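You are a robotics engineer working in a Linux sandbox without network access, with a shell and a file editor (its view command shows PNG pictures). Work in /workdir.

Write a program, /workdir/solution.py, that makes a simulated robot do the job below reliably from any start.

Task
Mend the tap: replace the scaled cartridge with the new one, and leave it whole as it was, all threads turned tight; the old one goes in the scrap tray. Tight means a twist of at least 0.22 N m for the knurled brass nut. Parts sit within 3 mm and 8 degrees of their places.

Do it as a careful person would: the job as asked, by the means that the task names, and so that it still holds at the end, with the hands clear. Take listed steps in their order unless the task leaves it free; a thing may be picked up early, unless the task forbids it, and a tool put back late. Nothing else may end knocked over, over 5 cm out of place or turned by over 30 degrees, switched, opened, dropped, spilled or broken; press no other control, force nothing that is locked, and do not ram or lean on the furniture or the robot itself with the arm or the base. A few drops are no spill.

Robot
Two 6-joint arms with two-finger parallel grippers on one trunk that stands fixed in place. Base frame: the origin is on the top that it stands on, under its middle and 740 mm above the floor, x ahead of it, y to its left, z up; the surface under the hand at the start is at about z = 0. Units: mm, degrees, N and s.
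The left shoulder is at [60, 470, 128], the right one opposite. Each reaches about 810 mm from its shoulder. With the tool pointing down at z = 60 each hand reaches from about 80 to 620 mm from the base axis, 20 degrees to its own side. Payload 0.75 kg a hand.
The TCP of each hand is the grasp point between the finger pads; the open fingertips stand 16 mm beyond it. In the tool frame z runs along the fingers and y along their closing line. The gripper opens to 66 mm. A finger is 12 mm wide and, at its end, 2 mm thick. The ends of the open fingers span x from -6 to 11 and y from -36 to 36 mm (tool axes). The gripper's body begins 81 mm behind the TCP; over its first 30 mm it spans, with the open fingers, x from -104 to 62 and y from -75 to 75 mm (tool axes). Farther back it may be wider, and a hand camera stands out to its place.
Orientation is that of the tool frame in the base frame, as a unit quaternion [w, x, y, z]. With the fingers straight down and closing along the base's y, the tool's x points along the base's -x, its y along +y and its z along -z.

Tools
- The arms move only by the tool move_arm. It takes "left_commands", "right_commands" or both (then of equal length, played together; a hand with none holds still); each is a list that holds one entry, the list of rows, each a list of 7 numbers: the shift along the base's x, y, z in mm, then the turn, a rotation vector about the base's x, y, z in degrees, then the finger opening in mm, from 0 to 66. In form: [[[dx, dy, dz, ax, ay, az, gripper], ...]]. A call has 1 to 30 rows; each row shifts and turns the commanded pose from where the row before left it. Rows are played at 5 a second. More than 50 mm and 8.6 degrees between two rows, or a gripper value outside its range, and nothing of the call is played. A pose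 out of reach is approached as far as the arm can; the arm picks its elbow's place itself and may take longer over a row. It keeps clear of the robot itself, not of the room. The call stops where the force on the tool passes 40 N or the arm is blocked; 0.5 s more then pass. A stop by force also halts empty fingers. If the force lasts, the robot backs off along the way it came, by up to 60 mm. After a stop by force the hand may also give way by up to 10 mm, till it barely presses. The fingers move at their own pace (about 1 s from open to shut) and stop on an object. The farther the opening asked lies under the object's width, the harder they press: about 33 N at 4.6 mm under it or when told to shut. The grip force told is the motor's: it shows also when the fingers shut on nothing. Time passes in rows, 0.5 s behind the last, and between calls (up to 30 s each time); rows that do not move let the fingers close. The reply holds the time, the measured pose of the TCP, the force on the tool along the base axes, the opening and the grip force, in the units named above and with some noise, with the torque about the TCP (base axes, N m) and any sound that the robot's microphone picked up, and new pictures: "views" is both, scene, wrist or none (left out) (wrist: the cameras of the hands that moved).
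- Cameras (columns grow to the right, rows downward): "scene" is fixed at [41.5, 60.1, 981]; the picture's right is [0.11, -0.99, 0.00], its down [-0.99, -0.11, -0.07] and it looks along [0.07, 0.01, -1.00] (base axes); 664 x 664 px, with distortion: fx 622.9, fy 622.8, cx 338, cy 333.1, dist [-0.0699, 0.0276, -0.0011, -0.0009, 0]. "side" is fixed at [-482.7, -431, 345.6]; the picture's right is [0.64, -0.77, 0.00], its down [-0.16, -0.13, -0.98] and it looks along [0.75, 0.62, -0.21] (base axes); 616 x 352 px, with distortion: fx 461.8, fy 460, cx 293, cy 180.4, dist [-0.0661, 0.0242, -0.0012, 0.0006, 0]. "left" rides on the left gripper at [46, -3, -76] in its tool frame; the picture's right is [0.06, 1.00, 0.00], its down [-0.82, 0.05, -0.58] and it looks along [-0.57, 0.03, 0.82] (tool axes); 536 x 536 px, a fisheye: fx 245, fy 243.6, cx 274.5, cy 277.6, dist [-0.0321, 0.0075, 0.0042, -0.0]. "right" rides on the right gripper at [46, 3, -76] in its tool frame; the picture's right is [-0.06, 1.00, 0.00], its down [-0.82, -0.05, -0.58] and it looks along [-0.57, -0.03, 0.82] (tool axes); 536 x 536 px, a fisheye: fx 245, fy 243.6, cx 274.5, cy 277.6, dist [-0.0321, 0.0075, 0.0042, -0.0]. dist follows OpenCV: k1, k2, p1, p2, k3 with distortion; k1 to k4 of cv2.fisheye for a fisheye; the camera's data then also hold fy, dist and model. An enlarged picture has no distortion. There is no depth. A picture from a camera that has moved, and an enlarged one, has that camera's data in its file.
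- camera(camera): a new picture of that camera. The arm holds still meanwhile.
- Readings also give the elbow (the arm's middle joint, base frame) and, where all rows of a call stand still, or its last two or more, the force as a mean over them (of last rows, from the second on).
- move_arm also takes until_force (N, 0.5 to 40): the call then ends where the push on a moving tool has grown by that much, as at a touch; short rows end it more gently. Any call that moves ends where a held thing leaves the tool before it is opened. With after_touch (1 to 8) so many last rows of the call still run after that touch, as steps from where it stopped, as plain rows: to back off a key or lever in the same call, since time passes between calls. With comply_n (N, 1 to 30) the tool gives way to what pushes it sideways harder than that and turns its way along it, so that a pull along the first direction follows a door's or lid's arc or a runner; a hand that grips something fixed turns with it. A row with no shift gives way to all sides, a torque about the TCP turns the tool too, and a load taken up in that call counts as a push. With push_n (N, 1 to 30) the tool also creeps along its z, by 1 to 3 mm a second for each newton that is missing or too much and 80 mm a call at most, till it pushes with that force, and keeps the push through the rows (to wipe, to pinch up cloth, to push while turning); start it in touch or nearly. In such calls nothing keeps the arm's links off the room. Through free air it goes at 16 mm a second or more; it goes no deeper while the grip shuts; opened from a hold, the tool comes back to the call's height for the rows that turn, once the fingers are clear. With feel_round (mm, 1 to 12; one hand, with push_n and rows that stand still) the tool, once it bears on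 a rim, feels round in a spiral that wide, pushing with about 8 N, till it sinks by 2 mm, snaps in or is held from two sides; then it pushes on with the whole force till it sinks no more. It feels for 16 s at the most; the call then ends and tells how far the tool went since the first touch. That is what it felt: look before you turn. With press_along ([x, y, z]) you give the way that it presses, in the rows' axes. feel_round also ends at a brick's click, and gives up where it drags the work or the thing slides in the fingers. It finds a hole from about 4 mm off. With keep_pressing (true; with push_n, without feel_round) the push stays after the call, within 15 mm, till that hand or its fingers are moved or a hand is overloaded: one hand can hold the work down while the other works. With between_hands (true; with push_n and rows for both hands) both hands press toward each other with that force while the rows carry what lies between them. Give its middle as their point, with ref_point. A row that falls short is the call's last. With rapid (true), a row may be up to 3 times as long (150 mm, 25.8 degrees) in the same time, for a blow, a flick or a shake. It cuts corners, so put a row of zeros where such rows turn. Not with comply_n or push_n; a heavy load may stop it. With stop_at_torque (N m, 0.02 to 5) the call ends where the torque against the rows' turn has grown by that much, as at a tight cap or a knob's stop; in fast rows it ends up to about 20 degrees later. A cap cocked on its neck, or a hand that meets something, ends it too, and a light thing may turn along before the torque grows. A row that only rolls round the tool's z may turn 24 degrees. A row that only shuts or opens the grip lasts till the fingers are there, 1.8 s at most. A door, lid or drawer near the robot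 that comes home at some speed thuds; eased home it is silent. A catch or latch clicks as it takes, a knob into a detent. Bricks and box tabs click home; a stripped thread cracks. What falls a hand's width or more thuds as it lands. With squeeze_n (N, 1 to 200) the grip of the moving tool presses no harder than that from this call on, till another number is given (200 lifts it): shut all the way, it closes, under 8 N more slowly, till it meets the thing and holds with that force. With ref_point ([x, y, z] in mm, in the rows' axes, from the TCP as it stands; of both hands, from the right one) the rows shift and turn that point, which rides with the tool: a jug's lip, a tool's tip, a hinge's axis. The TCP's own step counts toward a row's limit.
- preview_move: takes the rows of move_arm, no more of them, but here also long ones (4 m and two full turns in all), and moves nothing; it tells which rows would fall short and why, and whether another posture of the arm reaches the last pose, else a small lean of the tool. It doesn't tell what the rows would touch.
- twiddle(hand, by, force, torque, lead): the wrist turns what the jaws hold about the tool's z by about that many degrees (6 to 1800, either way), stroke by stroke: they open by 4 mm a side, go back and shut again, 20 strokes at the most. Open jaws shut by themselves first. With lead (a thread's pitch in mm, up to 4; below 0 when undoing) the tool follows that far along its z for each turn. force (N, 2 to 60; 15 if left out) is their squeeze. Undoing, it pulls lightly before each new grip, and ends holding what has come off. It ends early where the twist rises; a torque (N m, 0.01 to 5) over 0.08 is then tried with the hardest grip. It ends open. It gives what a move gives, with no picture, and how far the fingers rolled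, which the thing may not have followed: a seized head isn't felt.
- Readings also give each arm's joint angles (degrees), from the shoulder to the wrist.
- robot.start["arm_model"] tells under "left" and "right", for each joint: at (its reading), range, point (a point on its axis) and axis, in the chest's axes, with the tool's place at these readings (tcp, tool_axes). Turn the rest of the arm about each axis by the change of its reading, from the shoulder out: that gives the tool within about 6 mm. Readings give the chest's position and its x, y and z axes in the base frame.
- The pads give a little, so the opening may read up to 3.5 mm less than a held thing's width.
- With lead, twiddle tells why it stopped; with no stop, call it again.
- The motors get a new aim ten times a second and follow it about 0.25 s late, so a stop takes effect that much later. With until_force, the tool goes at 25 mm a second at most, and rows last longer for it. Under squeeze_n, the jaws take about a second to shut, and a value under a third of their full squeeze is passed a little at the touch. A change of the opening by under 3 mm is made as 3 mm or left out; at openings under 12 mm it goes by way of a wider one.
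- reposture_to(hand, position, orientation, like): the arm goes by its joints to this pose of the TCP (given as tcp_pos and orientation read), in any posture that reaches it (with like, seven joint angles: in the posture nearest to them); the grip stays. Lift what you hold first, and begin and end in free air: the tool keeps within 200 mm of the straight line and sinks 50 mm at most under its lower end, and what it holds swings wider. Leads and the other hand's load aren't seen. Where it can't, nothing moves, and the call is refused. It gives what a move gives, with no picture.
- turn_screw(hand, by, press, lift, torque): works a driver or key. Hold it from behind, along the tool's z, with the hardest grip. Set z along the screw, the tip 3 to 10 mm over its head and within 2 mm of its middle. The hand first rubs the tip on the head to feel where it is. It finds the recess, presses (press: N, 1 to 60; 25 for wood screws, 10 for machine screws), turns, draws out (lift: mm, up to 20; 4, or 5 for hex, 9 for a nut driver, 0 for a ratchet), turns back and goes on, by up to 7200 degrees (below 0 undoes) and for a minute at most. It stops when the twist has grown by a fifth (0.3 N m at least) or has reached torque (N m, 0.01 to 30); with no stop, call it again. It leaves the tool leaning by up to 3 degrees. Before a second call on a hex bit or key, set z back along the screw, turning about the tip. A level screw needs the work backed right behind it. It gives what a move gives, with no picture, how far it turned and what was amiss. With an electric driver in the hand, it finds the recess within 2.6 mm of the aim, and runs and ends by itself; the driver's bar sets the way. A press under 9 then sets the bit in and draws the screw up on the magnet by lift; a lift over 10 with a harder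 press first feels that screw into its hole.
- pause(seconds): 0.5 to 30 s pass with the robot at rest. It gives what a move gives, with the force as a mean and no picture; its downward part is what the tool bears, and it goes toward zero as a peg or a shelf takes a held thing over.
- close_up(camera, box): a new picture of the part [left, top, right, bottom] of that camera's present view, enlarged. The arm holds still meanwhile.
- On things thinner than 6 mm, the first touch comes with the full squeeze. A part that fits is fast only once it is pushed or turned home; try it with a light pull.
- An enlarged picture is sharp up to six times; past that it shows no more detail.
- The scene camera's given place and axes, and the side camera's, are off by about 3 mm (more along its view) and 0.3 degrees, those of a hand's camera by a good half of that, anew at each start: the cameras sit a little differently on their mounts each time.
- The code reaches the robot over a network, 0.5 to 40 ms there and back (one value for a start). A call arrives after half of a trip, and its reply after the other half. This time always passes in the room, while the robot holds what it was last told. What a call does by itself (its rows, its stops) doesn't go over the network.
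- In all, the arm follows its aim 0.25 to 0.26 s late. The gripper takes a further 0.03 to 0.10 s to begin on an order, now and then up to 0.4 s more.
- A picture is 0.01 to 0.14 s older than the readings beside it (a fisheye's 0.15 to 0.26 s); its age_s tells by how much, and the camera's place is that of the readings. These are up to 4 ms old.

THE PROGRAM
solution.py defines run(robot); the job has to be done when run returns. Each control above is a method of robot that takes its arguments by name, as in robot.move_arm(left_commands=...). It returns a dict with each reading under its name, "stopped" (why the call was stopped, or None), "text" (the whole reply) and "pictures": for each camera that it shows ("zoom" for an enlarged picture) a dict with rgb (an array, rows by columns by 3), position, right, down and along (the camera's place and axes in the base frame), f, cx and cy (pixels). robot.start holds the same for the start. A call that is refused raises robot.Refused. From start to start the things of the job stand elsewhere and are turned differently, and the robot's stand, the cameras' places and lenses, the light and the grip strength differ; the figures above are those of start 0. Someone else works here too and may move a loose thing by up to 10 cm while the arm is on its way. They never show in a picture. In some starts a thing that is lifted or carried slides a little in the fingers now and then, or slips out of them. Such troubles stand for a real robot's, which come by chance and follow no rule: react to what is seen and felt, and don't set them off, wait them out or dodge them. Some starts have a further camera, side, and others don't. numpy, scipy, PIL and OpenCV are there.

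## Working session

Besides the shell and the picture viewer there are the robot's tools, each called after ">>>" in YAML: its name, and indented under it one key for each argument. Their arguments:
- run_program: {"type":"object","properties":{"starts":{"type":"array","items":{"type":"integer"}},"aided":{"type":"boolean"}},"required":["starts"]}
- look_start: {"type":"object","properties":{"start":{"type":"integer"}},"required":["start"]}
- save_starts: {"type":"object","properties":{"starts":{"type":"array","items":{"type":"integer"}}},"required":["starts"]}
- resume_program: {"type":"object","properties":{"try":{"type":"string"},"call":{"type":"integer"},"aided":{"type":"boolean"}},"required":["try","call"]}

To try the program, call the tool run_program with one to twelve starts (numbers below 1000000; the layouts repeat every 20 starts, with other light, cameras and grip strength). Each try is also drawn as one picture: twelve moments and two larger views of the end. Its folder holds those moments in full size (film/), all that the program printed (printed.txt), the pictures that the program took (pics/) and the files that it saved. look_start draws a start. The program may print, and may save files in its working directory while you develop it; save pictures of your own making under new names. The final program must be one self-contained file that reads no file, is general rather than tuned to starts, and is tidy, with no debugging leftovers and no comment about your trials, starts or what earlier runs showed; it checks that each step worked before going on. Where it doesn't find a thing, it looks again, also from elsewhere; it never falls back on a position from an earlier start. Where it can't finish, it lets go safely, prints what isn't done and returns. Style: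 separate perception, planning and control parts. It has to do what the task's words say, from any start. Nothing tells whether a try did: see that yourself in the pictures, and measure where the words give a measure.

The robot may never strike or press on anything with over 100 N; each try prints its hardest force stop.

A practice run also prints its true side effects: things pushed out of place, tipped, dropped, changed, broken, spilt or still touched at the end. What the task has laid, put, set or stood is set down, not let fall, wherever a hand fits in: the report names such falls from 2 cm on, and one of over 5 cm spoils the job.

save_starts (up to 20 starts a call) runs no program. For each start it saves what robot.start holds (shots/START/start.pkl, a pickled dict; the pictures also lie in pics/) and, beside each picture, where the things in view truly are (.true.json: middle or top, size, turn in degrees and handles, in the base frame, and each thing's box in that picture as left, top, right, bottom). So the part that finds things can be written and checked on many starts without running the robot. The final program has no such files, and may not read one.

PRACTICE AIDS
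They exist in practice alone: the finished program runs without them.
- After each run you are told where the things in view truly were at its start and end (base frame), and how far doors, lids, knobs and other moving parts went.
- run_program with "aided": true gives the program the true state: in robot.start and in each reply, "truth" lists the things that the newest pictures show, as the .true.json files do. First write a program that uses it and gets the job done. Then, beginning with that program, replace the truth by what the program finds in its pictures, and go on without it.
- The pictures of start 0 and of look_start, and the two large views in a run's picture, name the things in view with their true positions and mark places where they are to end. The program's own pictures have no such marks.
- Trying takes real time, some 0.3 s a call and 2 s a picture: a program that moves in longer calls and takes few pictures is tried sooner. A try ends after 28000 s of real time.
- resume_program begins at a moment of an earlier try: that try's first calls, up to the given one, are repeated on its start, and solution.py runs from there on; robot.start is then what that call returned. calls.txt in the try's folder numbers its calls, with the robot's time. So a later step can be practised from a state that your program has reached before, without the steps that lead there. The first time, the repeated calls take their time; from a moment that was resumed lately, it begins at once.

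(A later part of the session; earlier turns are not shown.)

```bash
cd /workdir; cat src/d1_view.py src/d2_lug.py
```

```text
# ======================================================================================
# Perception
# ======================================================================================

# Colours as log(red / green) and log(blue / green), counted from those of the table top.
PALETTE = {"table": (0, 0), "grey": (0.2, 0.13), "beige": (0.36, -0.02), "wood": (0.48, -0.2),
           "brass": (0.42, -0.6), "red": (1.05, 0.09), "blue": (-0.3, 0.6)}


class View:
    """A picture, and how points project into it."""

    def __init__(self, picture):
        self.rgb = picture["rgb"]
        self.pose = frame(picture["position"], [picture[k] for k in ("right", "down", "along")])
        self.focal = np.array([picture["f"], picture.get("fy", picture["f"])])
        self.centre = np.array([picture["cx"], picture["cy"]])
        self.lens, self.dist = picture.get("model"), picture.get("dist")
        self.size = np.array(self.rgb.shape[1::-1])
        self.table_colour = None
        self.blind = []  # wedges behind fingers, as inward normals of planes through the camera

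    def pixels(self, local):
        """Where points that are given in the camera's frame show."""
        x, y, z = np.moveaxis(np.asarray(local, float), -1, 0)
        k = self.dist
        if self.lens == "fisheye":
            radius = np.hypot(x, y) + 1e-9
            angle = np.arctan2(radius, z)
            gain = angle * np.polyval([*k[::-1], 1], angle ** 2) / radius
            x, y = x * gain, y * gain
        else:
            x, y = x / np.maximum(z, 1e-3), y / np.maximum(z, 1e-3)
            if self.lens:
                r2 = np.minimum(x * x + y * y, 2)
                gain = np.polyval([k[4], k[1], k[0], 1], r2)
                x, y = (x * gain + 2 * k[2] * x * y + k[3] * (r2 + 2 * x * x),
                        y * gain + 2 * k[3] * x * y + k[2] * (r2 + 2 * y * y))
        return np.stack([x, y], axis=-1) * self.focal + self.centre

    def shows(self, local):
        pixels = self.pixels(local)
        shown = (local[..., 2] > 10) & np.all((pixels > 3) & (pixels < self.size - 4), axis=-1)
        if self.lens == "fisheye":
            shown &= np.linalg.norm(pixels - self.centre, axis=-1) < self.size[0] / 2 - 8
        for normals in self.blind:
            shown &= np.any(local @ normals.T < 0, axis=-1)
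        return shown

    def sample(self, image, points):
        """The values of an image where a grid of points shows; 0 where they do not."""
        local = carry(inverse(self.pose), points)
        pixels = np.where(self.shows(local)[..., None], self.pixels(local), -9)
        return cv2.remap(image, pixels.astype(np.float32), None, cv2.INTER_LINEAR)

    @cached_property
    def smooth(self):
        return cv2.GaussianBlur(self.rgb.astype(np.float32), (0, 0), 0.7)

    @cached_property
    def chroma(self):
        """Each pixel's colour as in the palette, and the logarithm of its brightness."""
        red, green, blue = cv2.split(np.log(cv2.GaussianBlur(self.smooth, (0, 0), 0.8) + 6))
        return np.dstack([red - green, blue - green, green])

    @cached_property
    def shares(self):
        """For each colour of the palette, and for white, how much each pixel is of that colour."""
        chroma = self.chroma - self.table_colour
        miss = np.stack([np.square(chroma[..., :2] - colour).sum(axis=-1)
                         for colour in PALETTE.values()])
        weight = np.exp((miss.min(axis=0) - miss) / 0.012)
        shares = dict(zip(PALETTE, weight / weight.sum(axis=0)))
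        shares["white"] = shares["grey"] * np.clip((chroma[..., 2] + 0.7) / 0.3, 0, 1)
        return shares

    def share(self, colours):
        return sum(self.shares[name] for name in colours.split()).astype(np.float32)


def level_grid(centre, reach, step, z):
    """A square grid of points; its rows run along x and its columns along y."""
    span = step * np.arange(-int(reach / step), int(reach / step) + 1)
    x, y = np.meshgrid(centre[0] + span, centre[1] + span, indexing="ij")
    return np.stack([x, y, np.full_like(x, z, dtype=float)], axis=-1)


def table_colour(view):
    """The commonest colour where the view shows the table before the robot."""
    colours = view.sample(view.chroma, level_grid((100, 0), 330, 5, 0)).reshape(-1, 3)
    colours = colours[colours[:, 0] < -0.05]
    if not len(colours):
        raise GiveUp("a camera does not show the table")
    colour = np.median(colours, axis=0)
    for radius in (0.2, 0.1, 0.06):
        miss = np.linalg.norm((colours - colour)[:, :2], axis=1)
        colour = np.median(colours[miss <= max(radius, miss.min())], axis=0)
    return colour


def search(view, thing, centre, reach, floor=0.0, allowed=None):
    """Where, within `reach` of `centre`, the colours fit the thing best: a score and a pose."""
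    step = thing.extent / 30
    inner = level_grid((0, 0), thing.extent, step, 0)[..., :2]
    grids = [level_grid(centre, reach + thing.extent, step, floor + p.z) for p in thing.patches]
    planes = [view.sample(view.share(p.colours), grid) for p, grid in zip(thing.patches, grids)]
    places = grids[0][..., :2]
    possible = np.linalg.norm(places - centre[:2], axis=-1) <= reach
    if allowed:
        possible &= allowed(places)
    best = (-np.inf, None)
    for yaw in thing.yaws:
        x, y = np.moveaxis(inner @ upright(yaw=yaw)[:2, :2], -1, 0)
        score = np.where(possible, 0.0, -np.inf)
        for patch, plane in zip(thing.patches, planes):
            mask = patch.region(x, y).astype(np.float32)
            score += cv2.filter2D(plane, -1, mask * (patch.weight / mask.sum()))
        peak = np.unravel_index(score.argmax(), score.shape)
        if score[peak] > best[0]:
            best = (score[peak], upright(*places[peak], floor, yaw))
    return best


@dataclass
class Match:
    """A shape fitted to a view: its pose, how sharply that is known, and how well edges agree."""
    pose: np.ndarray
    information: np.ndarray
    support: float


def edges_across(view, pixels, normals, cues, reach):
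    """The four clearest edges across each outline point: their offsets and their strengths."""
    limit = int(reach.max()) + 4
    offsets = np.arange(-limit, limit + 0.1, 0.5)
    across = pixels[:, None] + offsets[:, None] * normals[:, None]
    sideways = normals[:, None, ::-1] * [-1, 1]
    profile = np.mean([cv2.remap(view.smooth, (across + k * sideways).astype(np.float32), None,
                                 cv2.INTER_LINEAR, borderMode=cv2.BORDER_REPLICATE)
                       for k in (-1.5, 0, 1.5)], axis=0)
    light = profile.mean(axis=-1) + 12
    fall = (profile[:, :-4] - profile[:, 4:]) / cv2.blur(light, (13, 1))[:, 2:-2, None]
    dimming = fall.mean(axis=-1)
    contrast = np.sqrt(dimming ** 2 + 6 * np.square(fall - dimming[..., None]).sum(axis=-1))
    tint = (profile / light[..., None] * TINTS[cues][:, None]).sum(axis=-1)
    response = np.select([cues[:, None] == ANY, cues[:, None] == DARK], [contrast, -dimming],
                         tint[:, :-4] - tint[:, 4:]).clip(0)
    before, here, after = response[:, :-2], response[:, 1:-1], response[:, 2:]
    offsets = offsets[3:-3]
    height = here * ((here > before) & (here >= after) & (np.abs(offsets) <= reach[:, None]))
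    exact = offsets + 0.25 * np.clip((before - after) / (before - 2 * here + after - 1e-9), -1, 1)
    clearest = np.argsort(-height, axis=1)[:, :4]
    exact, height = (np.take_along_axis(values, clearest, axis=1) for values in (exact, height))
    return exact, height ** 2 / (height ** 2 + 0.07 ** 2)


def measure_outline(view, shape, placed, covariance, hiders, least_reach):
    """How the outline's points move with the pose, and the edges found across each of them."""
    to_camera = inverse(view.pose) @ placed
    hiders = [(other, inverse(where) @ placed) for other, where in hiders]
    traced = shape.outline(inverse(to_camera)[:3, 3], hiders)
    shown = view.shows(carry(to_camera, traced[0]))
    if shown.sum() < 15:
        return None
    points, tangents, outward, cues = (column[shown] for column in traced)
    pixels = view.pixels(carry(to_camera, points))

    def image_of(direction):
        return (view.pixels(carry(to_camera, points + 0.01 * direction)) - pixels) / 0.01

    normals = image_of(tangents)[:, ::-1] * [-1, 1]
    normals /= np.linalg.norm(normals, axis=1, keepdims=True) + 1e-12
    normals[(image_of(outward) * normals).sum(axis=1) < 0] *= -1
    by_shift = np.stack([(image_of(axis) * normals).sum(axis=1) for axis in np.eye(3)], axis=1)
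    jacobian = np.c_[by_shift, np.radians(np.cross(points, by_shift))]
    reach = np.clip(2.5 * np.sqrt((jacobian @ covariance * jacobian).sum(axis=1)), least_reach, 30)
    return jacobian, *edges_across(view, pixels, normals, cues, reach)


def agree(jacobian, offsets, strengths, so_far, prior, changes, widths):
    """Draw each trial change of pose to the edges near it; give the best, with its quality."""
    def likelihood(width):
        miss = offsets - (changes @ jacobian.T)[..., None]
        return strengths * np.exp(-0.5 * np.square(miss / width))

    for width in widths:
        near = likelihood(width)
        weight = near / (near.sum(axis=-1, keepdims=True) + 0.15) / max(width, 1) ** 2
        information = (jacobian.T * weight.sum(axis=-1)[:, None]) @ jacobian
        pull = (weight * offsets).sum(axis=-1) @ jacobian - prior @ so_far
        changes = np.linalg.solve(information + prior, pull[..., None])[..., 0]
    support = likelihood(widths[-1]).max(axis=-1)
    total = changes + so_far
    best = np.argmax(support.sum(axis=1) - (total @ prior * total).sum(axis=1))
    return changes[best], information[best], support[best].mean()


def match(view, shape, guess, covariance, hiders=()):
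    """Fit a shape to the edges in a view, from a guess of its pose that is this uncertain."""
    prior, placed = np.linalg.inv(covariance), guess
    random = np.random.default_rng(0)
    for trials, least_reach, widths in ((60, 4, (6, 5, 4, 3, 3, 2, 2, 1.5, 1.5, 1, 1)),
                                        (10, 4, (2, 2, 1.5, 1, 1, 0.8, 0.8)),
                                        (0, 2.5, (1, 1, 0.8, 0.8, 0.8))):
        measured = measure_outline(view, shape, placed, covariance, hiders, least_reach)
        if measured is None:
            return Match(guess, np.zeros((6, 6)), 0.0)
        changes = np.vstack([np.zeros(6), random.multivariate_normal(STILL, covariance, trials)])
        change, information, support = agree(*measured, six(inverse(guess) @ placed), prior,
                                             changes, widths)
        placed = placed @ from_six(change)
        covariance = np.linalg.inv(information / 25 + prior)
    return Match(placed, information, support)


def best_match(view, shape, guesses, covariance, hiders=()):
    """The best fit from several guesses; a clear one ends the search."""
    best = None
    for guess in guesses:
        seen = match(view, shape, guess, covariance, hiders)
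        if best is None or seen.support > best.support:
            best = seen
        if best.support > 0.8:
            break
    return best


def find_lug(view, placed):
    """A cartridge's pose, turned by quarters so that it fits the white lug, if that shows."""
    def whiteness(turned):
        points = LUG.outline((inverse(turned) @ view.pose)[:3, 3])[0]
        if len(points) < 5:
            return 0.0
        white = [view.sample(view.share("grey"), carry(turned @ upright(yaw=aside), points)[None])
                 for aside in (0, -26, 26)]
        return white[0].mean() - np.mean(white[1:])

    options = [placed @ upright(yaw=turn) for turn in (0, 90, 180, 270)]
    scores = np.array([whiteness(option) for option in options])
    second, first = np.sort(scores)[-2:]
    return options[scores.argmax()] if first > max(second, 0) + 0.35 else None
```

```bash
cd /workdir; cat src/e1_arm.py src/e2_bench.py
```

```text
# ======================================================================================
# Planning: the arms
# ======================================================================================

def read_tool(reply, side):
    tool = pose(reply[f"{side}_tcp_pos"])
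    tool[:3, :3] = Rotation.from_quat(np.roll(reply[f"{side}_orientation"], -1)).as_matrix()
    return tool


class Arm:
    """The kinematics of one arm, and what has been learnt about the errors of its readings."""

    def __init__(self, start, side):
        model = start["arm_model"][side]
        chest = np.array(start["chest position"])
        self.moving = [i for i, (low, high) in enumerate(model["range"]) if high > low]
        self.rest, self.points, axes = (np.array(model[key], float)[self.moving]
                                        for key in ("at", "point", "axis"))
        self.points += chest
        self.axes = axes / np.linalg.norm(axes, axis=1, keepdims=True)
        self.tool = frame(np.array(model["tcp"]) + chest, model["tool_axes"])
        self.shoulder, elbow, wrist = self.points[[1, 2, 4]]
        self.span = np.linalg.norm(elbow - self.shoulder) + np.linalg.norm(wrist - elbow)
        self.hand_length = np.linalg.norm(self.tool[:3, 3] - wrist)
        self.offsets = np.zeros(6)  # true joint angles less their readings
        self.given_mount = inverse(read_tool(start, side)) @ View(start["pictures"][side]).pose
        self.mount = self.finger_mount = self.given_mount  # the camera in the tool frame
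        self.sightings = []  # joint readings, the tap in the camera's frame, and its weights

    def forward(self, joints, with_jacobian=False):
        chain, axes, points = np.eye(4), [], []
        for axis, point, angle in zip(self.axes, self.points, joints - self.rest):
            axes.append(chain[:3, :3] @ axis)
            points.append(carry(chain, point))
            link = pose(turn=axis * angle)
            link[:3, 3] = point - link[:3, :3] @ point
            chain = chain @ link
        tool = chain @ self.tool
        if not with_jacobian:
            return tool
        return tool, np.c_[np.radians(np.cross(axes, tool[:3, 3] - np.array(points))), axes].T

    def solve(self, target, joints):
        """The joint angles nearest to `joints` that bring the tool to `target`."""
        joints = np.array(joints, float)
        for _ in range(25):
            tool, jacobian = self.forward(joints, with_jacobian=True)
            change = np.linalg.solve(jacobian.T @ jacobian + 1e-4 * np.eye(6),
                                     jacobian.T @ step_between(tool, target))
            largest = np.abs(change).max()
            joints += change * 15 / max(largest, 15)
            if largest < 1e-3:
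                break
        return joints

    def bearing(self, xy):
        away = np.asarray(xy, float)[..., :2] - self.shoulder[:2]
        return np.degrees(np.arctan2(away[..., 1], away[..., 0]))

    def twist(self, xy, yaw):
        """How far the wrist is rolled from the middle of its range at this place and yaw."""
        return wrap(yaw - self.bearing(xy))

    def ceiling(self, xy):
        """The greatest height that the downward tool reaches in comfort over these places."""
        radius = np.linalg.norm(np.asarray(xy, float)[..., :2] - self.shoulder[:2], axis=-1)
        rise = np.sqrt(np.maximum((self.span - 18) ** 2 - radius ** 2, 0))
        height = self.shoulder[2] + rise - self.hand_length
        return np.where((radius > 190) & (rise > 0), np.minimum(height, 340), -np.inf)

    def calibrate(self, view, seen, tap, deviations):
        """Add a sighting of the tap, and fit the joints' offsets and the camera's mount to all.

        `tap` is where the tap is thought to be, to within `deviations` of x, y and yaw. The
        place that fits best is returned.
        """
        joints = view.joints
        error = np.linalg.inv(seen.information + 1e-6 * np.eye(6)) + spread(*[0.3] * 3, *[0.1] * 3)
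        weights = np.linalg.inv(np.linalg.cholesky(error))
        self.sightings.append((joints, inverse(seen.pose) @ view.pose, weights))
        scale = np.r_[[2.5] * 6, 0.5, 0.4, 0.5, 0.2, 0.2, 0.2, deviations]

        def unpack(values):
            offsets, mount, (x, y, yaw) = np.split(values * scale, [6, 12])
            return offsets, self.finger_mount @ from_six(mount), tap @ upright(x, y, 0, yaw)

        def misses(values):
            offsets, mount, place = unpack(values)
            return np.concatenate([values] + [
                weight @ six(into_tap @ inverse(self.forward(read + offsets) @ mount) @ place)
                for read, into_tap, weight in self.sightings])

        self.offsets, self.mount, place = unpack(least_squares(misses, np.zeros(15)).x)
        return place


# ======================================================================================
# Planning: the bench
# ======================================================================================

MARGINS = (22, 14, 8, 3)  # room to keep at the sides: the first of these that can be had
HEADROOM = 16
NECK_TOP, STEM_TOP = 80, 134
TAP_CEILING, TABLE_CEILING = 190, 150  # a hand works at a place if it can rise so high there


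def underside(part, held):
    """Points under a part, in the frame of the tool that holds it at the pose `held`."""
    points = [circle(8) * block.radius + [0, y, 0] for block in part.blocks
              for y in np.arange(block.near, block.far + 1, 18)]
    return carry(held, np.vstack([*points, np.zeros(3)]))


def firmly_held(part, held):
    """Whether a part lies near enough to the middle of the fingers, and in line with them."""
    x, _, z = carry(held, [0, 0, part.grip])
    return abs(x) < 7 and abs(z) < 8 and tilt_of(DOWN @ held) < 10


class Bench:
    """Where the things are, and where there is room between them."""

    def __init__(self):
        self.places = {TRUNK: TRUNK_PLACE}
        self.fitted = set()  # the parts that are on the tap
        self.scene = None

    def seat(self, part, rise=0.0):
        return self.places[TAP] @ upright(z=part.seat + rise)

    def fit(self, part):
        self.fitted.add(part)
        self.places[part] = self.seat(part)

    def take(self, part):
        self.fitted.discard(part)
        self.places.pop(part, None)

    def move_tap(self, place):
        change = place @ inverse(self.places[TAP])
        for thing in self.fitted | {TAP}:
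            self.places[thing] = change @ self.places[thing]

    def on_tap(self, but=None):
        """The shapes of the parts on the tap, with their poses."""
        return [(part.shape, self.places[part]) for part in self.fitted - {but}]

    def hiders(self, part):
        """What may hide a part that is on the tap or over it."""
        return [(BOARD, self.places[TAP]), *self.on_tap(but=part)]

    def at_tap(self, place, within=25):
        return distance(place, self.places[TAP]) < within

    def in_tray(self, place):
        x, y, _ = carry(inverse(self.places[TRAY]), place[:3, 3])
        return abs(x) < 68 and abs(y) < 48

    def hover(self, part, yaw):
        """The pose from which a hand looks down on a part."""
        place = self.places[part]
        top = max(place[2, 3] + part.height, STEM_TOP if part in self.fitted else 0)
        return upright(*place[:2, 3], top + 34, yaw) @ DOWN

    def heights(self, xy, margin, ignore=()):
        """How high things stand within `margin` of these points."""
        heights = np.zeros(xy.shape[:-1])
        for thing, place in self.places.items():
            if thing not in ignore:
                x, y = np.moveaxis((xy - place[:2, 3]) @ levelled(place)[:2, :2], -1, 0)
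                for block in thing.blocks:
                    top = place[2, 3] + block.top
                    heights = np.maximum(heights, top * (block.distance(x, y) < margin))
        return heights

    def floor(self, xy, yaw, points, margin, ignore=()):
        """The lowest height of the TCP at which these points of the tool are over everything."""
        heading = np.exp(1j * np.radians(yaw))[..., None] * (-points[:, 0] + 1j * points[:, 1])
        plan = np.asarray(xy)[..., None, :2] + np.stack([heading.real, heading.imag], axis=-1)
        return (self.heights(plan, margin, ignore) + points[:, 2]).max(axis=-1)

    def room(self, xy, z, yaws, ignore, points=gripper_underside(OPEN)):
        """For each yaw, the widest of the margins that these points of a tool have here."""
        yaws = np.asarray(yaws, float)
        return np.max([margin * (self.floor(xy, yaws, points, margin, ignore) <= z)
                       for margin in MARGINS], axis=0)

    def merit(self, arm, xy, z, yaws, ignore, twist=0.0):
        """How good each yaw is for work at this place: room first, then a wrist near `twist`."""
        twists = arm.twist(xy, np.asarray(yaws, float))
        merit = 10 * self.room(xy, z, yaws, ignore) - 0.3 * np.abs(twists - twist)
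        return np.where(np.abs(twists) < 155, merit, -np.inf)

    def best_yaw(self, arm, xy, z, ignore=(), twist=0.0, load=None):
        """The best yaw for work at this place; `load` are points under a part in the fingers."""
        yaws = np.arange(-180, 180, 10.0)
        merit = self.merit(arm, xy, z, yaws, ignore, twist)
        if load is not None:
            merit += 10 * self.room(xy, load[:, 2].max(), yaws, ignore, load)
        return yaws[merit.argmax()]

    def merit_at_tap(self, arm, part, yaws, twist=0.0):
        return self.merit(arm, self.places[TAP][:2, 3], part.seat + part.grip, yaws,
                          {TAP, part} | self.fitted, twist)

    def grip_yaw(self, arm, part, for_tap):
        """The best yaw for taking a part, and for bringing it to the tap if that is to follow."""
        place = self.places[part]
        turns = np.array(part.grip_yaws or range(-180, 180, 10), float)
        yaws = yaw_of(place) + turns
        if part in self.fitted:
            return yaws[self.merit_at_tap(arm, part, yaws).argmax()]
        merit = self.merit(arm, place[:2, 3], part.grip, yaws, {part})
        if for_tap and part.grip_yaws:
            merit += self.merit_at_tap(arm, part, yaw_of(self.places[TAP]) + turns)
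        return yaws[merit.argmax()]

    def lookouts(self, arm):
        """Poses from which a hand's camera surveys its side of the bench."""
        side = np.sign(arm.shoulder[1])
        for x, y, yaw in ((170, 170, -60), (270, 90, -90), (110, 130, -120), (230, 260, 20)):
            xy = (x, side * y)
            yield upright(*xy, min(arm.ceiling(xy), 270), side * yaw) @ DOWN

    def tap_lookouts(self, arm):
        """Poses from which a hand's camera sees the tap: from before it, then from over it."""
        tap = self.places[TAP][:2, 3]
        toward = (arm.shoulder[:2] - tap) / np.linalg.norm(arm.shoulder[:2] - tap)
        views = [(130, 250, 0), (190, 190, 0)]
        if arm.ceiling(tap) >= TAP_CEILING:
            views += [(10, 196, 70), (10, 196, -70)]
        for away, z, twist in views:
            xy = tap + away * toward
            z = min(z, arm.ceiling(xy))
            yield upright(*xy, z, self.best_yaw(arm, xy, z, self.fitted, twist=twist)) @ DOWN

    def stroke(self, arm):
        """The yaws, in rising order, between which the wrist is to turn the nut."""
        middle = arm.bearing(self.places[TAP][:2, 3])
        options = [(middle + shift - half, middle + shift + half)
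                   for half in (90, 60, 40) for shift in range(-60, 61, 15)]
        return max(options, key=lambda ends: 0.6 * (ends[1] - ends[0])
                   + self.merit_at_tap(arm, NUT, np.linspace(*ends, 13)).min())

    def free_spot(self, arms, part, near):
        """A place near `near` where the part can stand and all these arms can take it.

        The middle of the bench, which both arms reach, is kept for handing things over.
        """
        spots = level_grid((200, 0), 420, 20, 0).reshape(-1, 3)[:, :2]
        for arm in arms:
            spots = spots[(spots[:, 0] > 30) & (arm.ceiling(spots) > TABLE_CEILING + 5)
                          & (np.linalg.norm(spots - arm.shoulder[:2], axis=1) > 250)]
        gap = np.max([gap * (self.heights(spots, gap + part.radius, {part}) == 0)
                      for gap in range(0, 65, 5)], axis=0)
        spots, gap = spots[gap >= 15], gap[gap >= 15]
        if not len(spots):
            raise GiveUp(f"there is no free place for the {part.name}")
        around = spots[:, None] + np.vstack([circle(12) * 20, circle(12) * 45])[:, :2]
        bare = self.scene.sample(self.scene.share("table"), np.insert(around, 2, 0, axis=-1))
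        cost = np.linalg.norm(spots - near[:2], axis=1) - 4 * gap - 150 * bare.mean(axis=1)
        if len(arms) == 1:
            cost += 400 * (spots[:, 1] * np.sign(arms[0].shoulder[1]) < 90)
        best = np.argsort(cost)[:120]
        room = self.room(spots[best, None], part.grip, range(0, 360, 45), {part})
        return spots[best[np.argmin(cost[best] - 6 * room.mean(axis=1) - 20 * room.max(axis=1))]]

    def route(self, arm, start, goal, points, least=0.0):
        """Poses, a row apart, that take the downward tool from start to goal over everything.

        `points` are those of the tool and its load; the way across is at least `least` high.
        """
        ends = np.array([start[:2, 3], goal[:2, 3]])
        first, last = (arm.bearing(end[:2, 3]) + arm.twist(end[:2, 3], yaw_of(end))
                       for end in (start, goal))
        vias = level_grid(ends.mean(axis=0), 240, 40, 0).reshape(-1, 3)[:, :2]
        vias = vias[np.isfinite(arm.ceiling(vias))]
        vias = vias[np.argsort(np.linalg.norm(vias[:, None] - ends, axis=2).sum(axis=1))][:70]
        corners = [(*ends.mean(axis=0), (first + last) / 2)]
        corners += [(*via, yaw) for via in vias for yaw in (first, last)]
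        for margin in MARGINS:
            for corner in corners:
                plan = in_rows([(*ends[0], first), corner, (*ends[1], last)], (12, 12, 6))
                floor = self.floor(plan[:, :2], plan[:, 2], points, margin) + HEADROOM
                ceiling = arm.ceiling(plan[:, :2]) + 12
                if np.all(floor <= np.maximum(ceiling, min(start[2, 3], goal[2, 3]))):
                    z = arch(np.maximum(floor, least), start[2, 3], goal[2, 3])
                    z = np.minimum(z, np.maximum(ceiling, floor))
                    way = np.vstack([(*ends[0], first, start[2, 3]), np.c_[plan, z],
                                     (*ends[1], last, goal[2, 3])])
                    return [upright(x, y, z, yaw) @ DOWN
                            for x, y, yaw, z in in_rows(way, (26, 26, 7.5, 22))[1:]]
        raise Mishap("there is no way to that place")


def in_rows(corners, limits):
    """Evenly spaced points along a line with corners, no step longer than the limits."""
    corners = np.array(corners, float)
    run = np.r_[0, np.cumsum(np.linalg.norm(np.diff(corners, axis=0) / limits, axis=1) + 1e-9)]
    marks = np.linspace(0, run[-1], int(run[-1]) + 2)
    return np.stack([np.interp(marks, run, column) for column in corners.T], axis=1)


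def arch(floor, first, last):
    """The lowest heights over `floor`, from `first` to `last`, that rise once and sink once."""
    padded = np.r_[floor[0], floor, floor[-1]]
    floor = np.max([padded[:-2], floor, padded[2:], np.full_like(floor, min(first, last))], axis=0)
    return np.minimum(np.maximum.accumulate(floor), np.maximum.accumulate(floor[::-1])[::-1])
```

```bash
cd /workdir; cat src/f1_hand.py src/f2_crew.py
```

```text
# ======================================================================================
# Control
# ======================================================================================

DEAD_BAND = np.array([0.24, 0.5, 0.34, 0.2, 0.2, 0.2])  # how far each joint trails its command


class Hand:
    """Moves one hand and takes its pictures. Poses are true ones, as far as they are known."""

    def __init__(self, robot, side):
        self.robot, self.side = robot, side
        self.arm = Arm(robot.start, side)
        self.lens = View(robot.start["pictures"][side])
        self.table_colour = None
        self.slack = np.zeros(6)  # by how much the command leads each joint
        self.width = OPEN  # the opening that is asked for
        self.load, self.held = None, None  # the part in the fingers and its pose in the tool frame
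        self.snapped = False  # whether a part has been heard to snap home
        self.note(robot.start)

    def note(self, reply):
        tool = read_tool(reply, self.side)
        angles = np.array(reply[f"{self.side}_joint angles"])[self.arm.moving]
        self.joints = self.arm.solve(tool, angles)
        self.pose = self.arm.forward(self.joints + self.arm.offsets)
        self.opening = reply[f"{self.side}_opening"]
        self.torque = reply[f"{self.side}_wrist_torque"] @ tool[:3, 2]
        self.roll_axis = self.arm.forward(self.joints + self.slack)[:3, 2]
        self.reply = reply
        self.snapped |= "snap" in str(reply.get("heard"))

    @property
    def load_pose(self):
        return self.pose @ self.held

    @property
    def underside(self):
        points = gripper_underside(self.opening)
        return np.vstack([points, underside(self.load, self.held)]) if self.load else points

    # Pictures

    def look(self, point=None, half=125):
        """A picture from this hand: the whole view, or the part of it round a point enlarged."""
        if point is None:
            picture = self.robot.camera(camera=self.side)["pictures"][self.side]
        else:
            middle = self.lens.pixels(carry(inverse(self.pose @ self.arm.mount), point))
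            corner = np.clip(middle - half, 0, self.lens.size - 2 * half - 1).astype(int)
            frame_box = [*corner.tolist(), *(corner + 2 * half).tolist()]
            picture = self.robot.close_up(camera=self.side, box=frame_box)["pictures"]["zoom"]
        view = View(picture)
        view.joints = self.arm.solve(view.pose @ inverse(self.arm.given_mount), self.joints)
        view.table_colour = self.table_colour
        self.joints = view.joints
        self.place(view)
        for edges, within in finger_wedges(self.opening):
            edges, within = (carry(inverse(self.arm.mount), points) for points in (edges, within))
            normals = np.cross(edges[:, 0], edges[:, 1])
            view.blind.append(normals * np.sign(normals @ within)[:, None])
        return view

    def measure_mount(self):
        """Find where the camera sits on the hand from where it sees the open fingers."""
        view = self.look(self.pose[:3, 3])
        view.pose, view.blind = self.arm.given_mount, []
        seen = match(view, FINGERS, np.eye(4), spread(2, 2, 3, 0.15, 0.15, 0.15))
        if seen.support > 0.7:
            self.arm.mount = self.arm.finger_mount = inverse(seen.pose) @ view.pose

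    def place(self, view):
        """Give the hand and its latest view the poses that the present calibration tells."""
        self.pose = self.arm.forward(view.joints + self.arm.offsets)
        view.pose = self.pose @ self.arm.mount

    # Moves by position

    def play(self, steps, may_stop=False, **options):
        """Play steps of shift and turn, as rows."""
        rows = []
        for step in steps:
            pieces = int(max(np.linalg.norm(step[:3]) / 48, np.linalg.norm(step[3:]) / 8.4)) + 1
            rows += [[*map(float, step / pieces), self.width]] * pieces
        for first in range(0, len(rows), 30):
            commands = {f"{self.side}_commands": [rows[first:first + 30]]}
            self.note(self.robot.move_arm(**commands, **options))
            if self.reply["stopped"]:
                if may_stop:
                    return
                raise Mishap(f"the {self.side} arm stopped: {self.reply['stopped']}")

    def follow(self, poses, take_up=5.0, **options):
        """Go through these poses, leading each joint by the play that it has to take up."""
        arm, joints, steps = self.arm, self.joints, []
        command = arm.forward(joints + self.slack)
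        for target in poses:
            ahead = arm.solve(target, joints + arm.offsets) - arm.offsets
            self.slack = np.clip(self.slack + take_up * (ahead - joints), -DEAD_BAND, DEAD_BAND)
            following = arm.forward(ahead + self.slack)
            steps.append(step_between(command, following))
            joints, command = ahead, following
        self.play(steps + [STILL], **options)

    def glide(self, target, pace=15.0, **options):
        """Go straight to a pose near by, at most `pace` mm to a row."""
        start = self.pose
        step = step_between(start, target)
        rows = int(max(np.linalg.norm(step[:3]) / pace, np.linalg.norm(step[3:]) / 7)) + 1
        self.follow([stepped(start, step * (row + 1) / rows) for row in range(rows)], **options)

    def rise(self, height, **options):
        self.glide(upright(z=height) @ self.pose, **options)

    def settle(self, target, within=1.0, lever=0.0, upright_within=None):
        """Correct the pose until the point `lever` beyond the TCP is this near to its aim."""
        tip = upright(z=lever)
        for attempt in range(10):
            miss = step_between(self.pose @ tip, target @ tip)
            ease = 1 + 0.06 * attempt
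            turned = np.linalg.norm(miss[3:]) > 0.7 * ease
            if (not turned and np.linalg.norm(miss[:2]) < within * ease
                    and abs(miss[2]) < (upright_within or 2 * within) * ease):
                return
            miss[3:] *= turned
            large = np.linalg.norm(miss[:3]) > 3
            aim = stepped(self.pose @ tip, miss * (1 if large else 0.75)) @ inverse(tip)
            self.glide(aim, take_up=2.0 if large else 0.6)

    def set_fingers(self, width):
        self.width = float(min(width, OPEN))
        self.play([STILL] * 2)

    # Moves by feel

    def press(self, force, rows=5):
        """Creep along the fingers, by 2 mm a second for each newton short of this force."""
        self.play([STILL] * rows, push_n=force)

    def touch_down(self):
        """Lower the hand gently until it comes no farther."""
        for _ in range(12):
            height = self.pose[2, 3]
            self.press(3, rows=8)
            if height - self.pose[2, 3] < 4:
                return
        raise Mishap("nothing is felt under the hand")

    def stir(self, radius=3.5, swing=0.0):
        """Push lightly while going round in a spiral, and swinging about the fingers' axis."""
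        row = np.arange(30)
        reach = np.minimum(radius * row / 20, radius) * (row < 29)
        path = np.zeros((30, 6))
        path[:, 0], path[:, 1] = reach * np.cos(row * np.pi / 4), reach * np.sin(row * np.pi / 4)
        path[:, 3:] = np.outer(swing * row / 29 * np.sin(row * 2 * np.pi / 14.5), self.roll_axis)
        self.play(np.diff(path, axis=0), push_n=2)

    def roll(self, angle, pace=22.0, **options):
        """Turn clockwise, as seen from the wrist, about the fingers' axis; tell how far it went."""
        before = self.joints[5]
        rows = int(abs(angle) / pace) + 1
        row = [0.0, 0.0, 0.0, *map(float, self.roll_axis * angle / rows), self.width]
        self.note(self.robot.move_arm(**{f"{self.side}_commands": [[row] * rows]}, **options))
        return abs(self.joints[5] - before)


class Crew:
    """The two hands, of which only one is out over the bench at a time."""

    def __init__(self, robot, bench):
        self.bench = bench
        self.hands = [Hand(robot, side) for side in ("left", "right")]
        self.busy = None

    @staticmethod
    def home(hand):
        return upright(*hand.arm.shoulder[:2] + [210, 0], 320) @ DOWN

    def use(self, hand):
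        """Make room for this hand by sending the other one home."""
        if self.busy not in (None, hand):
            self.travel(self.busy, self.home(self.busy), least=200)
        self.busy = hand

    def travel(self, hand, goal, least=0.0):
        self.use(hand)
        hand.follow(self.bench.route(hand.arm, hand.pose, goal, hand.underside, least))

    def nearest(self, place):
        """The hand that has the most height to spare at a place; the left one if both have."""
        return max(self.hands, key=lambda hand: hand.arm.ceiling(place[:2, 3])
                   + 20 * (hand.side == "left"))

    def able(self, *places):
        """The hands that can work at all these places, the one that is out already first."""
        def reaches(hand, place):
            need = TAP_CEILING if self.bench.at_tap(place) else TABLE_CEILING
            ceiling = hand.arm.ceiling(place[:2, 3])
            return ceiling >= need or (hand is self.nearest(place) and ceiling >= need - 70)

        hands = [hand for hand in self.hands if all(reaches(hand, place) for place in places)]
        return sorted(hands, key=lambda hand: hand is not self.busy)
```

```bash
cd /workdir; cat src/g1_scout.py
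```

```text
# ======================================================================================
# The job: looking for things
# ======================================================================================

FOUND, AGREED = 0.45, 0.55  # the least score of a search and the least support of a match


class Scout:
    """Takes the cameras to the things and keeps the bench's record of them up to date."""

    def __init__(self, robot, bench, crew):
        self.robot, self.bench, self.crew = robot, bench, crew
        self.tap_deviations = (7, 7, 5)  # how well the tap's x, y and yaw are known

    # Rough places, by colour

    def look_at_scene(self):
        view = View(self.robot.camera(camera="scene")["pictures"]["scene"])
        first = self.bench.scene
        view.table_colour = first.table_colour if first else table_colour(view)
        return view

    def spot(self, view, thing, centre=(180, 0), reach=420):
        """Search a view for a thing that stands on the table: its place, or None."""
        bench = self.bench
        beneath = {thing, TRAY if thing is OLD_CARTRIDGE else None} | bench.fitted
        score, place = search(view, thing, np.array(centre), reach,
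                              allowed=lambda xy: bench.heights(xy, 5, beneath) == 0)
        return place if score > FOUND else None

    def hunt(self, thing):
        """Look for a thing with the hands' cameras, from one place after another."""
        for hand in sorted(self.crew.hands, key=lambda hand: hand is not self.crew.busy):
            for goal in self.bench.lookouts(hand.arm):
                self.crew.travel(hand, goal, least=goal[2, 3])
                place = self.spot(hand.look(), thing)
                if place is not None:
                    return place
        raise GiveUp(f"the {thing.name} is nowhere to be seen")

    def find_again(self, hand, thing, near):
        """Look for a thing that is not where it was: round about, from above, then everywhere."""
        goal = upright(*near[:2], min(hand.arm.ceiling(near), 190), yaw_of(hand.pose)) @ DOWN
        self.crew.travel(hand, goal, least=goal[2, 3])
        place = self.spot(hand.look(), thing, near[:2], 150)
        if place is None:
            self.crew.use(None)
            place = self.spot(self.look_at_scene(), thing, near[:2], 300)
        self.bench.places[thing] = self.hunt(thing) if place is None else place

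    def refresh(self):
        """See from above whether the tray or the new cartridge has been moved."""
        view, places = self.look_at_scene(), self.bench.places
        for thing in (TRAY, NEW_CARTRIDGE):
            if thing in places and thing not in self.bench.fitted:
                place = self.spot(view, thing, places[thing][:2, 3], 130)
                if place is not None and distance(place, places[thing]) > 25:
                    places[thing] = place

    def survey(self):
        bench, crew = self.bench, self.crew
        for hand in crew.hands:
            hand.glide(crew.home(hand), pace=30)
            hand.table_colour = table_colour(hand.look())
        bench.scene = self.look_at_scene()
        for thing in (LEAFLET, TAP, TRAY, NEW_CARTRIDGE):
            region = ((480, 150), 330) if thing is LEAFLET else ()
            place = self.spot(bench.scene, thing, *region)
            if place is not None:
                bench.places[thing] = place
        if TAP not in bench.places:
            self.tap_deviations = (25, 25, 10)
        for thing in (TAP, TRAY, NEW_CARTRIDGE):
            if thing not in bench.places:
                bench.places[thing] = self.hunt(thing)
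        for part in (*COVERS, OLD_CARTRIDGE):
            bench.fit(part)
        self.calibrate(crew.nearest(bench.places[TAP]))

    # The errors of the arms

    def calibrate(self, hand):
        """Learn the errors of an arm's readings by looking at the tap from several places."""
        bench, arm = self.bench, hand.arm
        expected = bench.places[TAP]
        hand.width = OPEN
        for goal in bench.tap_lookouts(arm):
            self.crew.travel(hand, goal, least=goal[2, 3])
            if arm.mount is arm.given_mount:
                hand.measure_mount()
            guess = bench.places[TAP]
            if not arm.sightings:
                score, guess = search(hand.look(), TAP, guess[:2, 3], 80)
                if score < FOUND:
                    continue
            view = hand.look(guess[:3, 3] + [0, 0, 50])
            if not arm.sightings:
                guess = match(view, BOARD, guess, spread(3, 3, 10, 3, 3, 4), bench.on_tap()).pose
            self.sight_tap(hand, view, guess, spread(3, 3, 3, 0.7, 0.7, 1), expected)
        if not arm.sightings:
            raise Mishap("the tap cannot be made out")
        self.tap_deviations = (0.01, 0.01, 0.01)

    def sight_tap(self, hand, view, guess, covariance, expected):
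        bench = self.bench
        hiders = bench.on_tap() + ([(hand.load.shape, hand.load_pose)] if hand.load else [])
        seen = match(view, tap_shape(bench.fitted), guess, covariance, hiders)
        if seen.support > AGREED:
            bench.move_tap(hand.arm.calibrate(view, seen, expected, self.tap_deviations))
            hand.place(view)

    # Exact poses, by edges

    def see_on_tap(self, hand, part):
        """Measure where a part sits on the tap, with the hand over it; tell whether it is there."""
        bench = self.bench
        view = hand.look(carry(bench.seat(part), [0, 0, part.height / 2]))
        seen = match(view, part.shape, bench.places.get(part, bench.seat(part)),
                     spread(1.5, 1.5, 2, 0.3, 0.3, 2), bench.hiders(part))
        if seen.support < AGREED:
            guesses = [bench.seat(part, rise) for rise in np.arange(0, part.entry + 4, 5)]
            seen = best_match(view, part.shape, guesses, spread(2, 2, 3, 3, 3, 5), bench.hiders(part))
        if seen.support > AGREED:
            bench.fitted.add(part)
            bench.places[part] = levelled(seen.pose)
        return seen.support > AGREED

    def see_on_table(self, hand, part):
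        """Measure where a part stands, with the hand over its last known place."""
        known = self.bench.places[part]
        view = hand.look(carry(known, [0, 0, part.height / 2]))
        guess = search(view, part, known[:2, 3], 25, floor=known[2, 3])[1]
        if part is not LEVER:
            guess = upright(*guess[:3, 3], yaw_of(known))
        turns = (0, 30, -30) if part in CARTRIDGES else (0,)
        seen = best_match(view, part.shape, [guess @ upright(yaw=turn) for turn in turns],
                          spread(2, 2, 3, 0.5, 0.5, 7))
        if seen.support < AGREED:
            self.find_again(hand, part, known[:2, 3])
            raise Mishap(f"the {part.name} is not where it was")
        self.bench.places[part] = levelled(seen.pose)
        return view

    def read_lug(self, hand):
        """Find how the new cartridge is turned, looking from several sides if need be."""
        bench, part = self.bench, NEW_CARTRIDGE
        for twist in (0, 110, -110, 50, -50):
            xy = bench.places[part][:2, 3]
            yaw = bench.best_yaw(hand.arm, xy, part.height + 34, {part}, twist=twist)
            self.crew.travel(hand, bench.hover(part, yaw), least=120)
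            place = find_lug(self.see_on_table(hand, part), bench.places[part])
            if place is not None:
                bench.places[part] = place
                return
        raise Mishap("the lug of the new cartridge does not show")

    def see_load(self, hand):
        """Measure how the part lies in the fingers; the view, or None if it is not made out."""
        part, hiders = hand.load, self.bench.hiders(hand.load)
        view = hand.look(carry(hand.load_pose, [0, 0, part.height / 2]))
        # The part may shift along the pads and swing about the line between them.
        into_part = np.transpose([six(inverse(hand.held) @ from_six(unit / 100) @ hand.held) * 100
                                  for unit in np.eye(6)])
        covariance = into_part @ spread(2.5, 1, 3, 1, 4, 2) @ into_part.T
        seen = match(view, part.shape, hand.load_pose, covariance, hiders)
        if seen.support < AGREED + 0.1:
            guesses = [hand.pose @ pose((x, 0, z), (0, swing, 0)) @ hand.held
                       for z in (0, 7, 14) for x in (0, -7, 7) for swing in (0, -15, 15)]
            seen = best_match(view, part.shape, guesses, covariance, hiders)
        if seen.support < AGREED:
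            return None
        hand.held = inverse(hand.pose) @ seen.pose
        return view

    def find_lost(self, hand, part):
        """Look for a part that has left the fingers: on the tap, then on the table."""
        bench, near = self.bench, hand.pose[:2, 3]
        bench.take(part)
        if bench.at_tap(hand.pose, within=50):
            above = upright(*bench.places[TAP][:2, 3], 190, yaw_of(hand.pose)) @ DOWN
            self.crew.travel(hand, above, least=190)
            if self.see_on_tap(hand, part):
                return
        self.find_again(hand, part, near)
```

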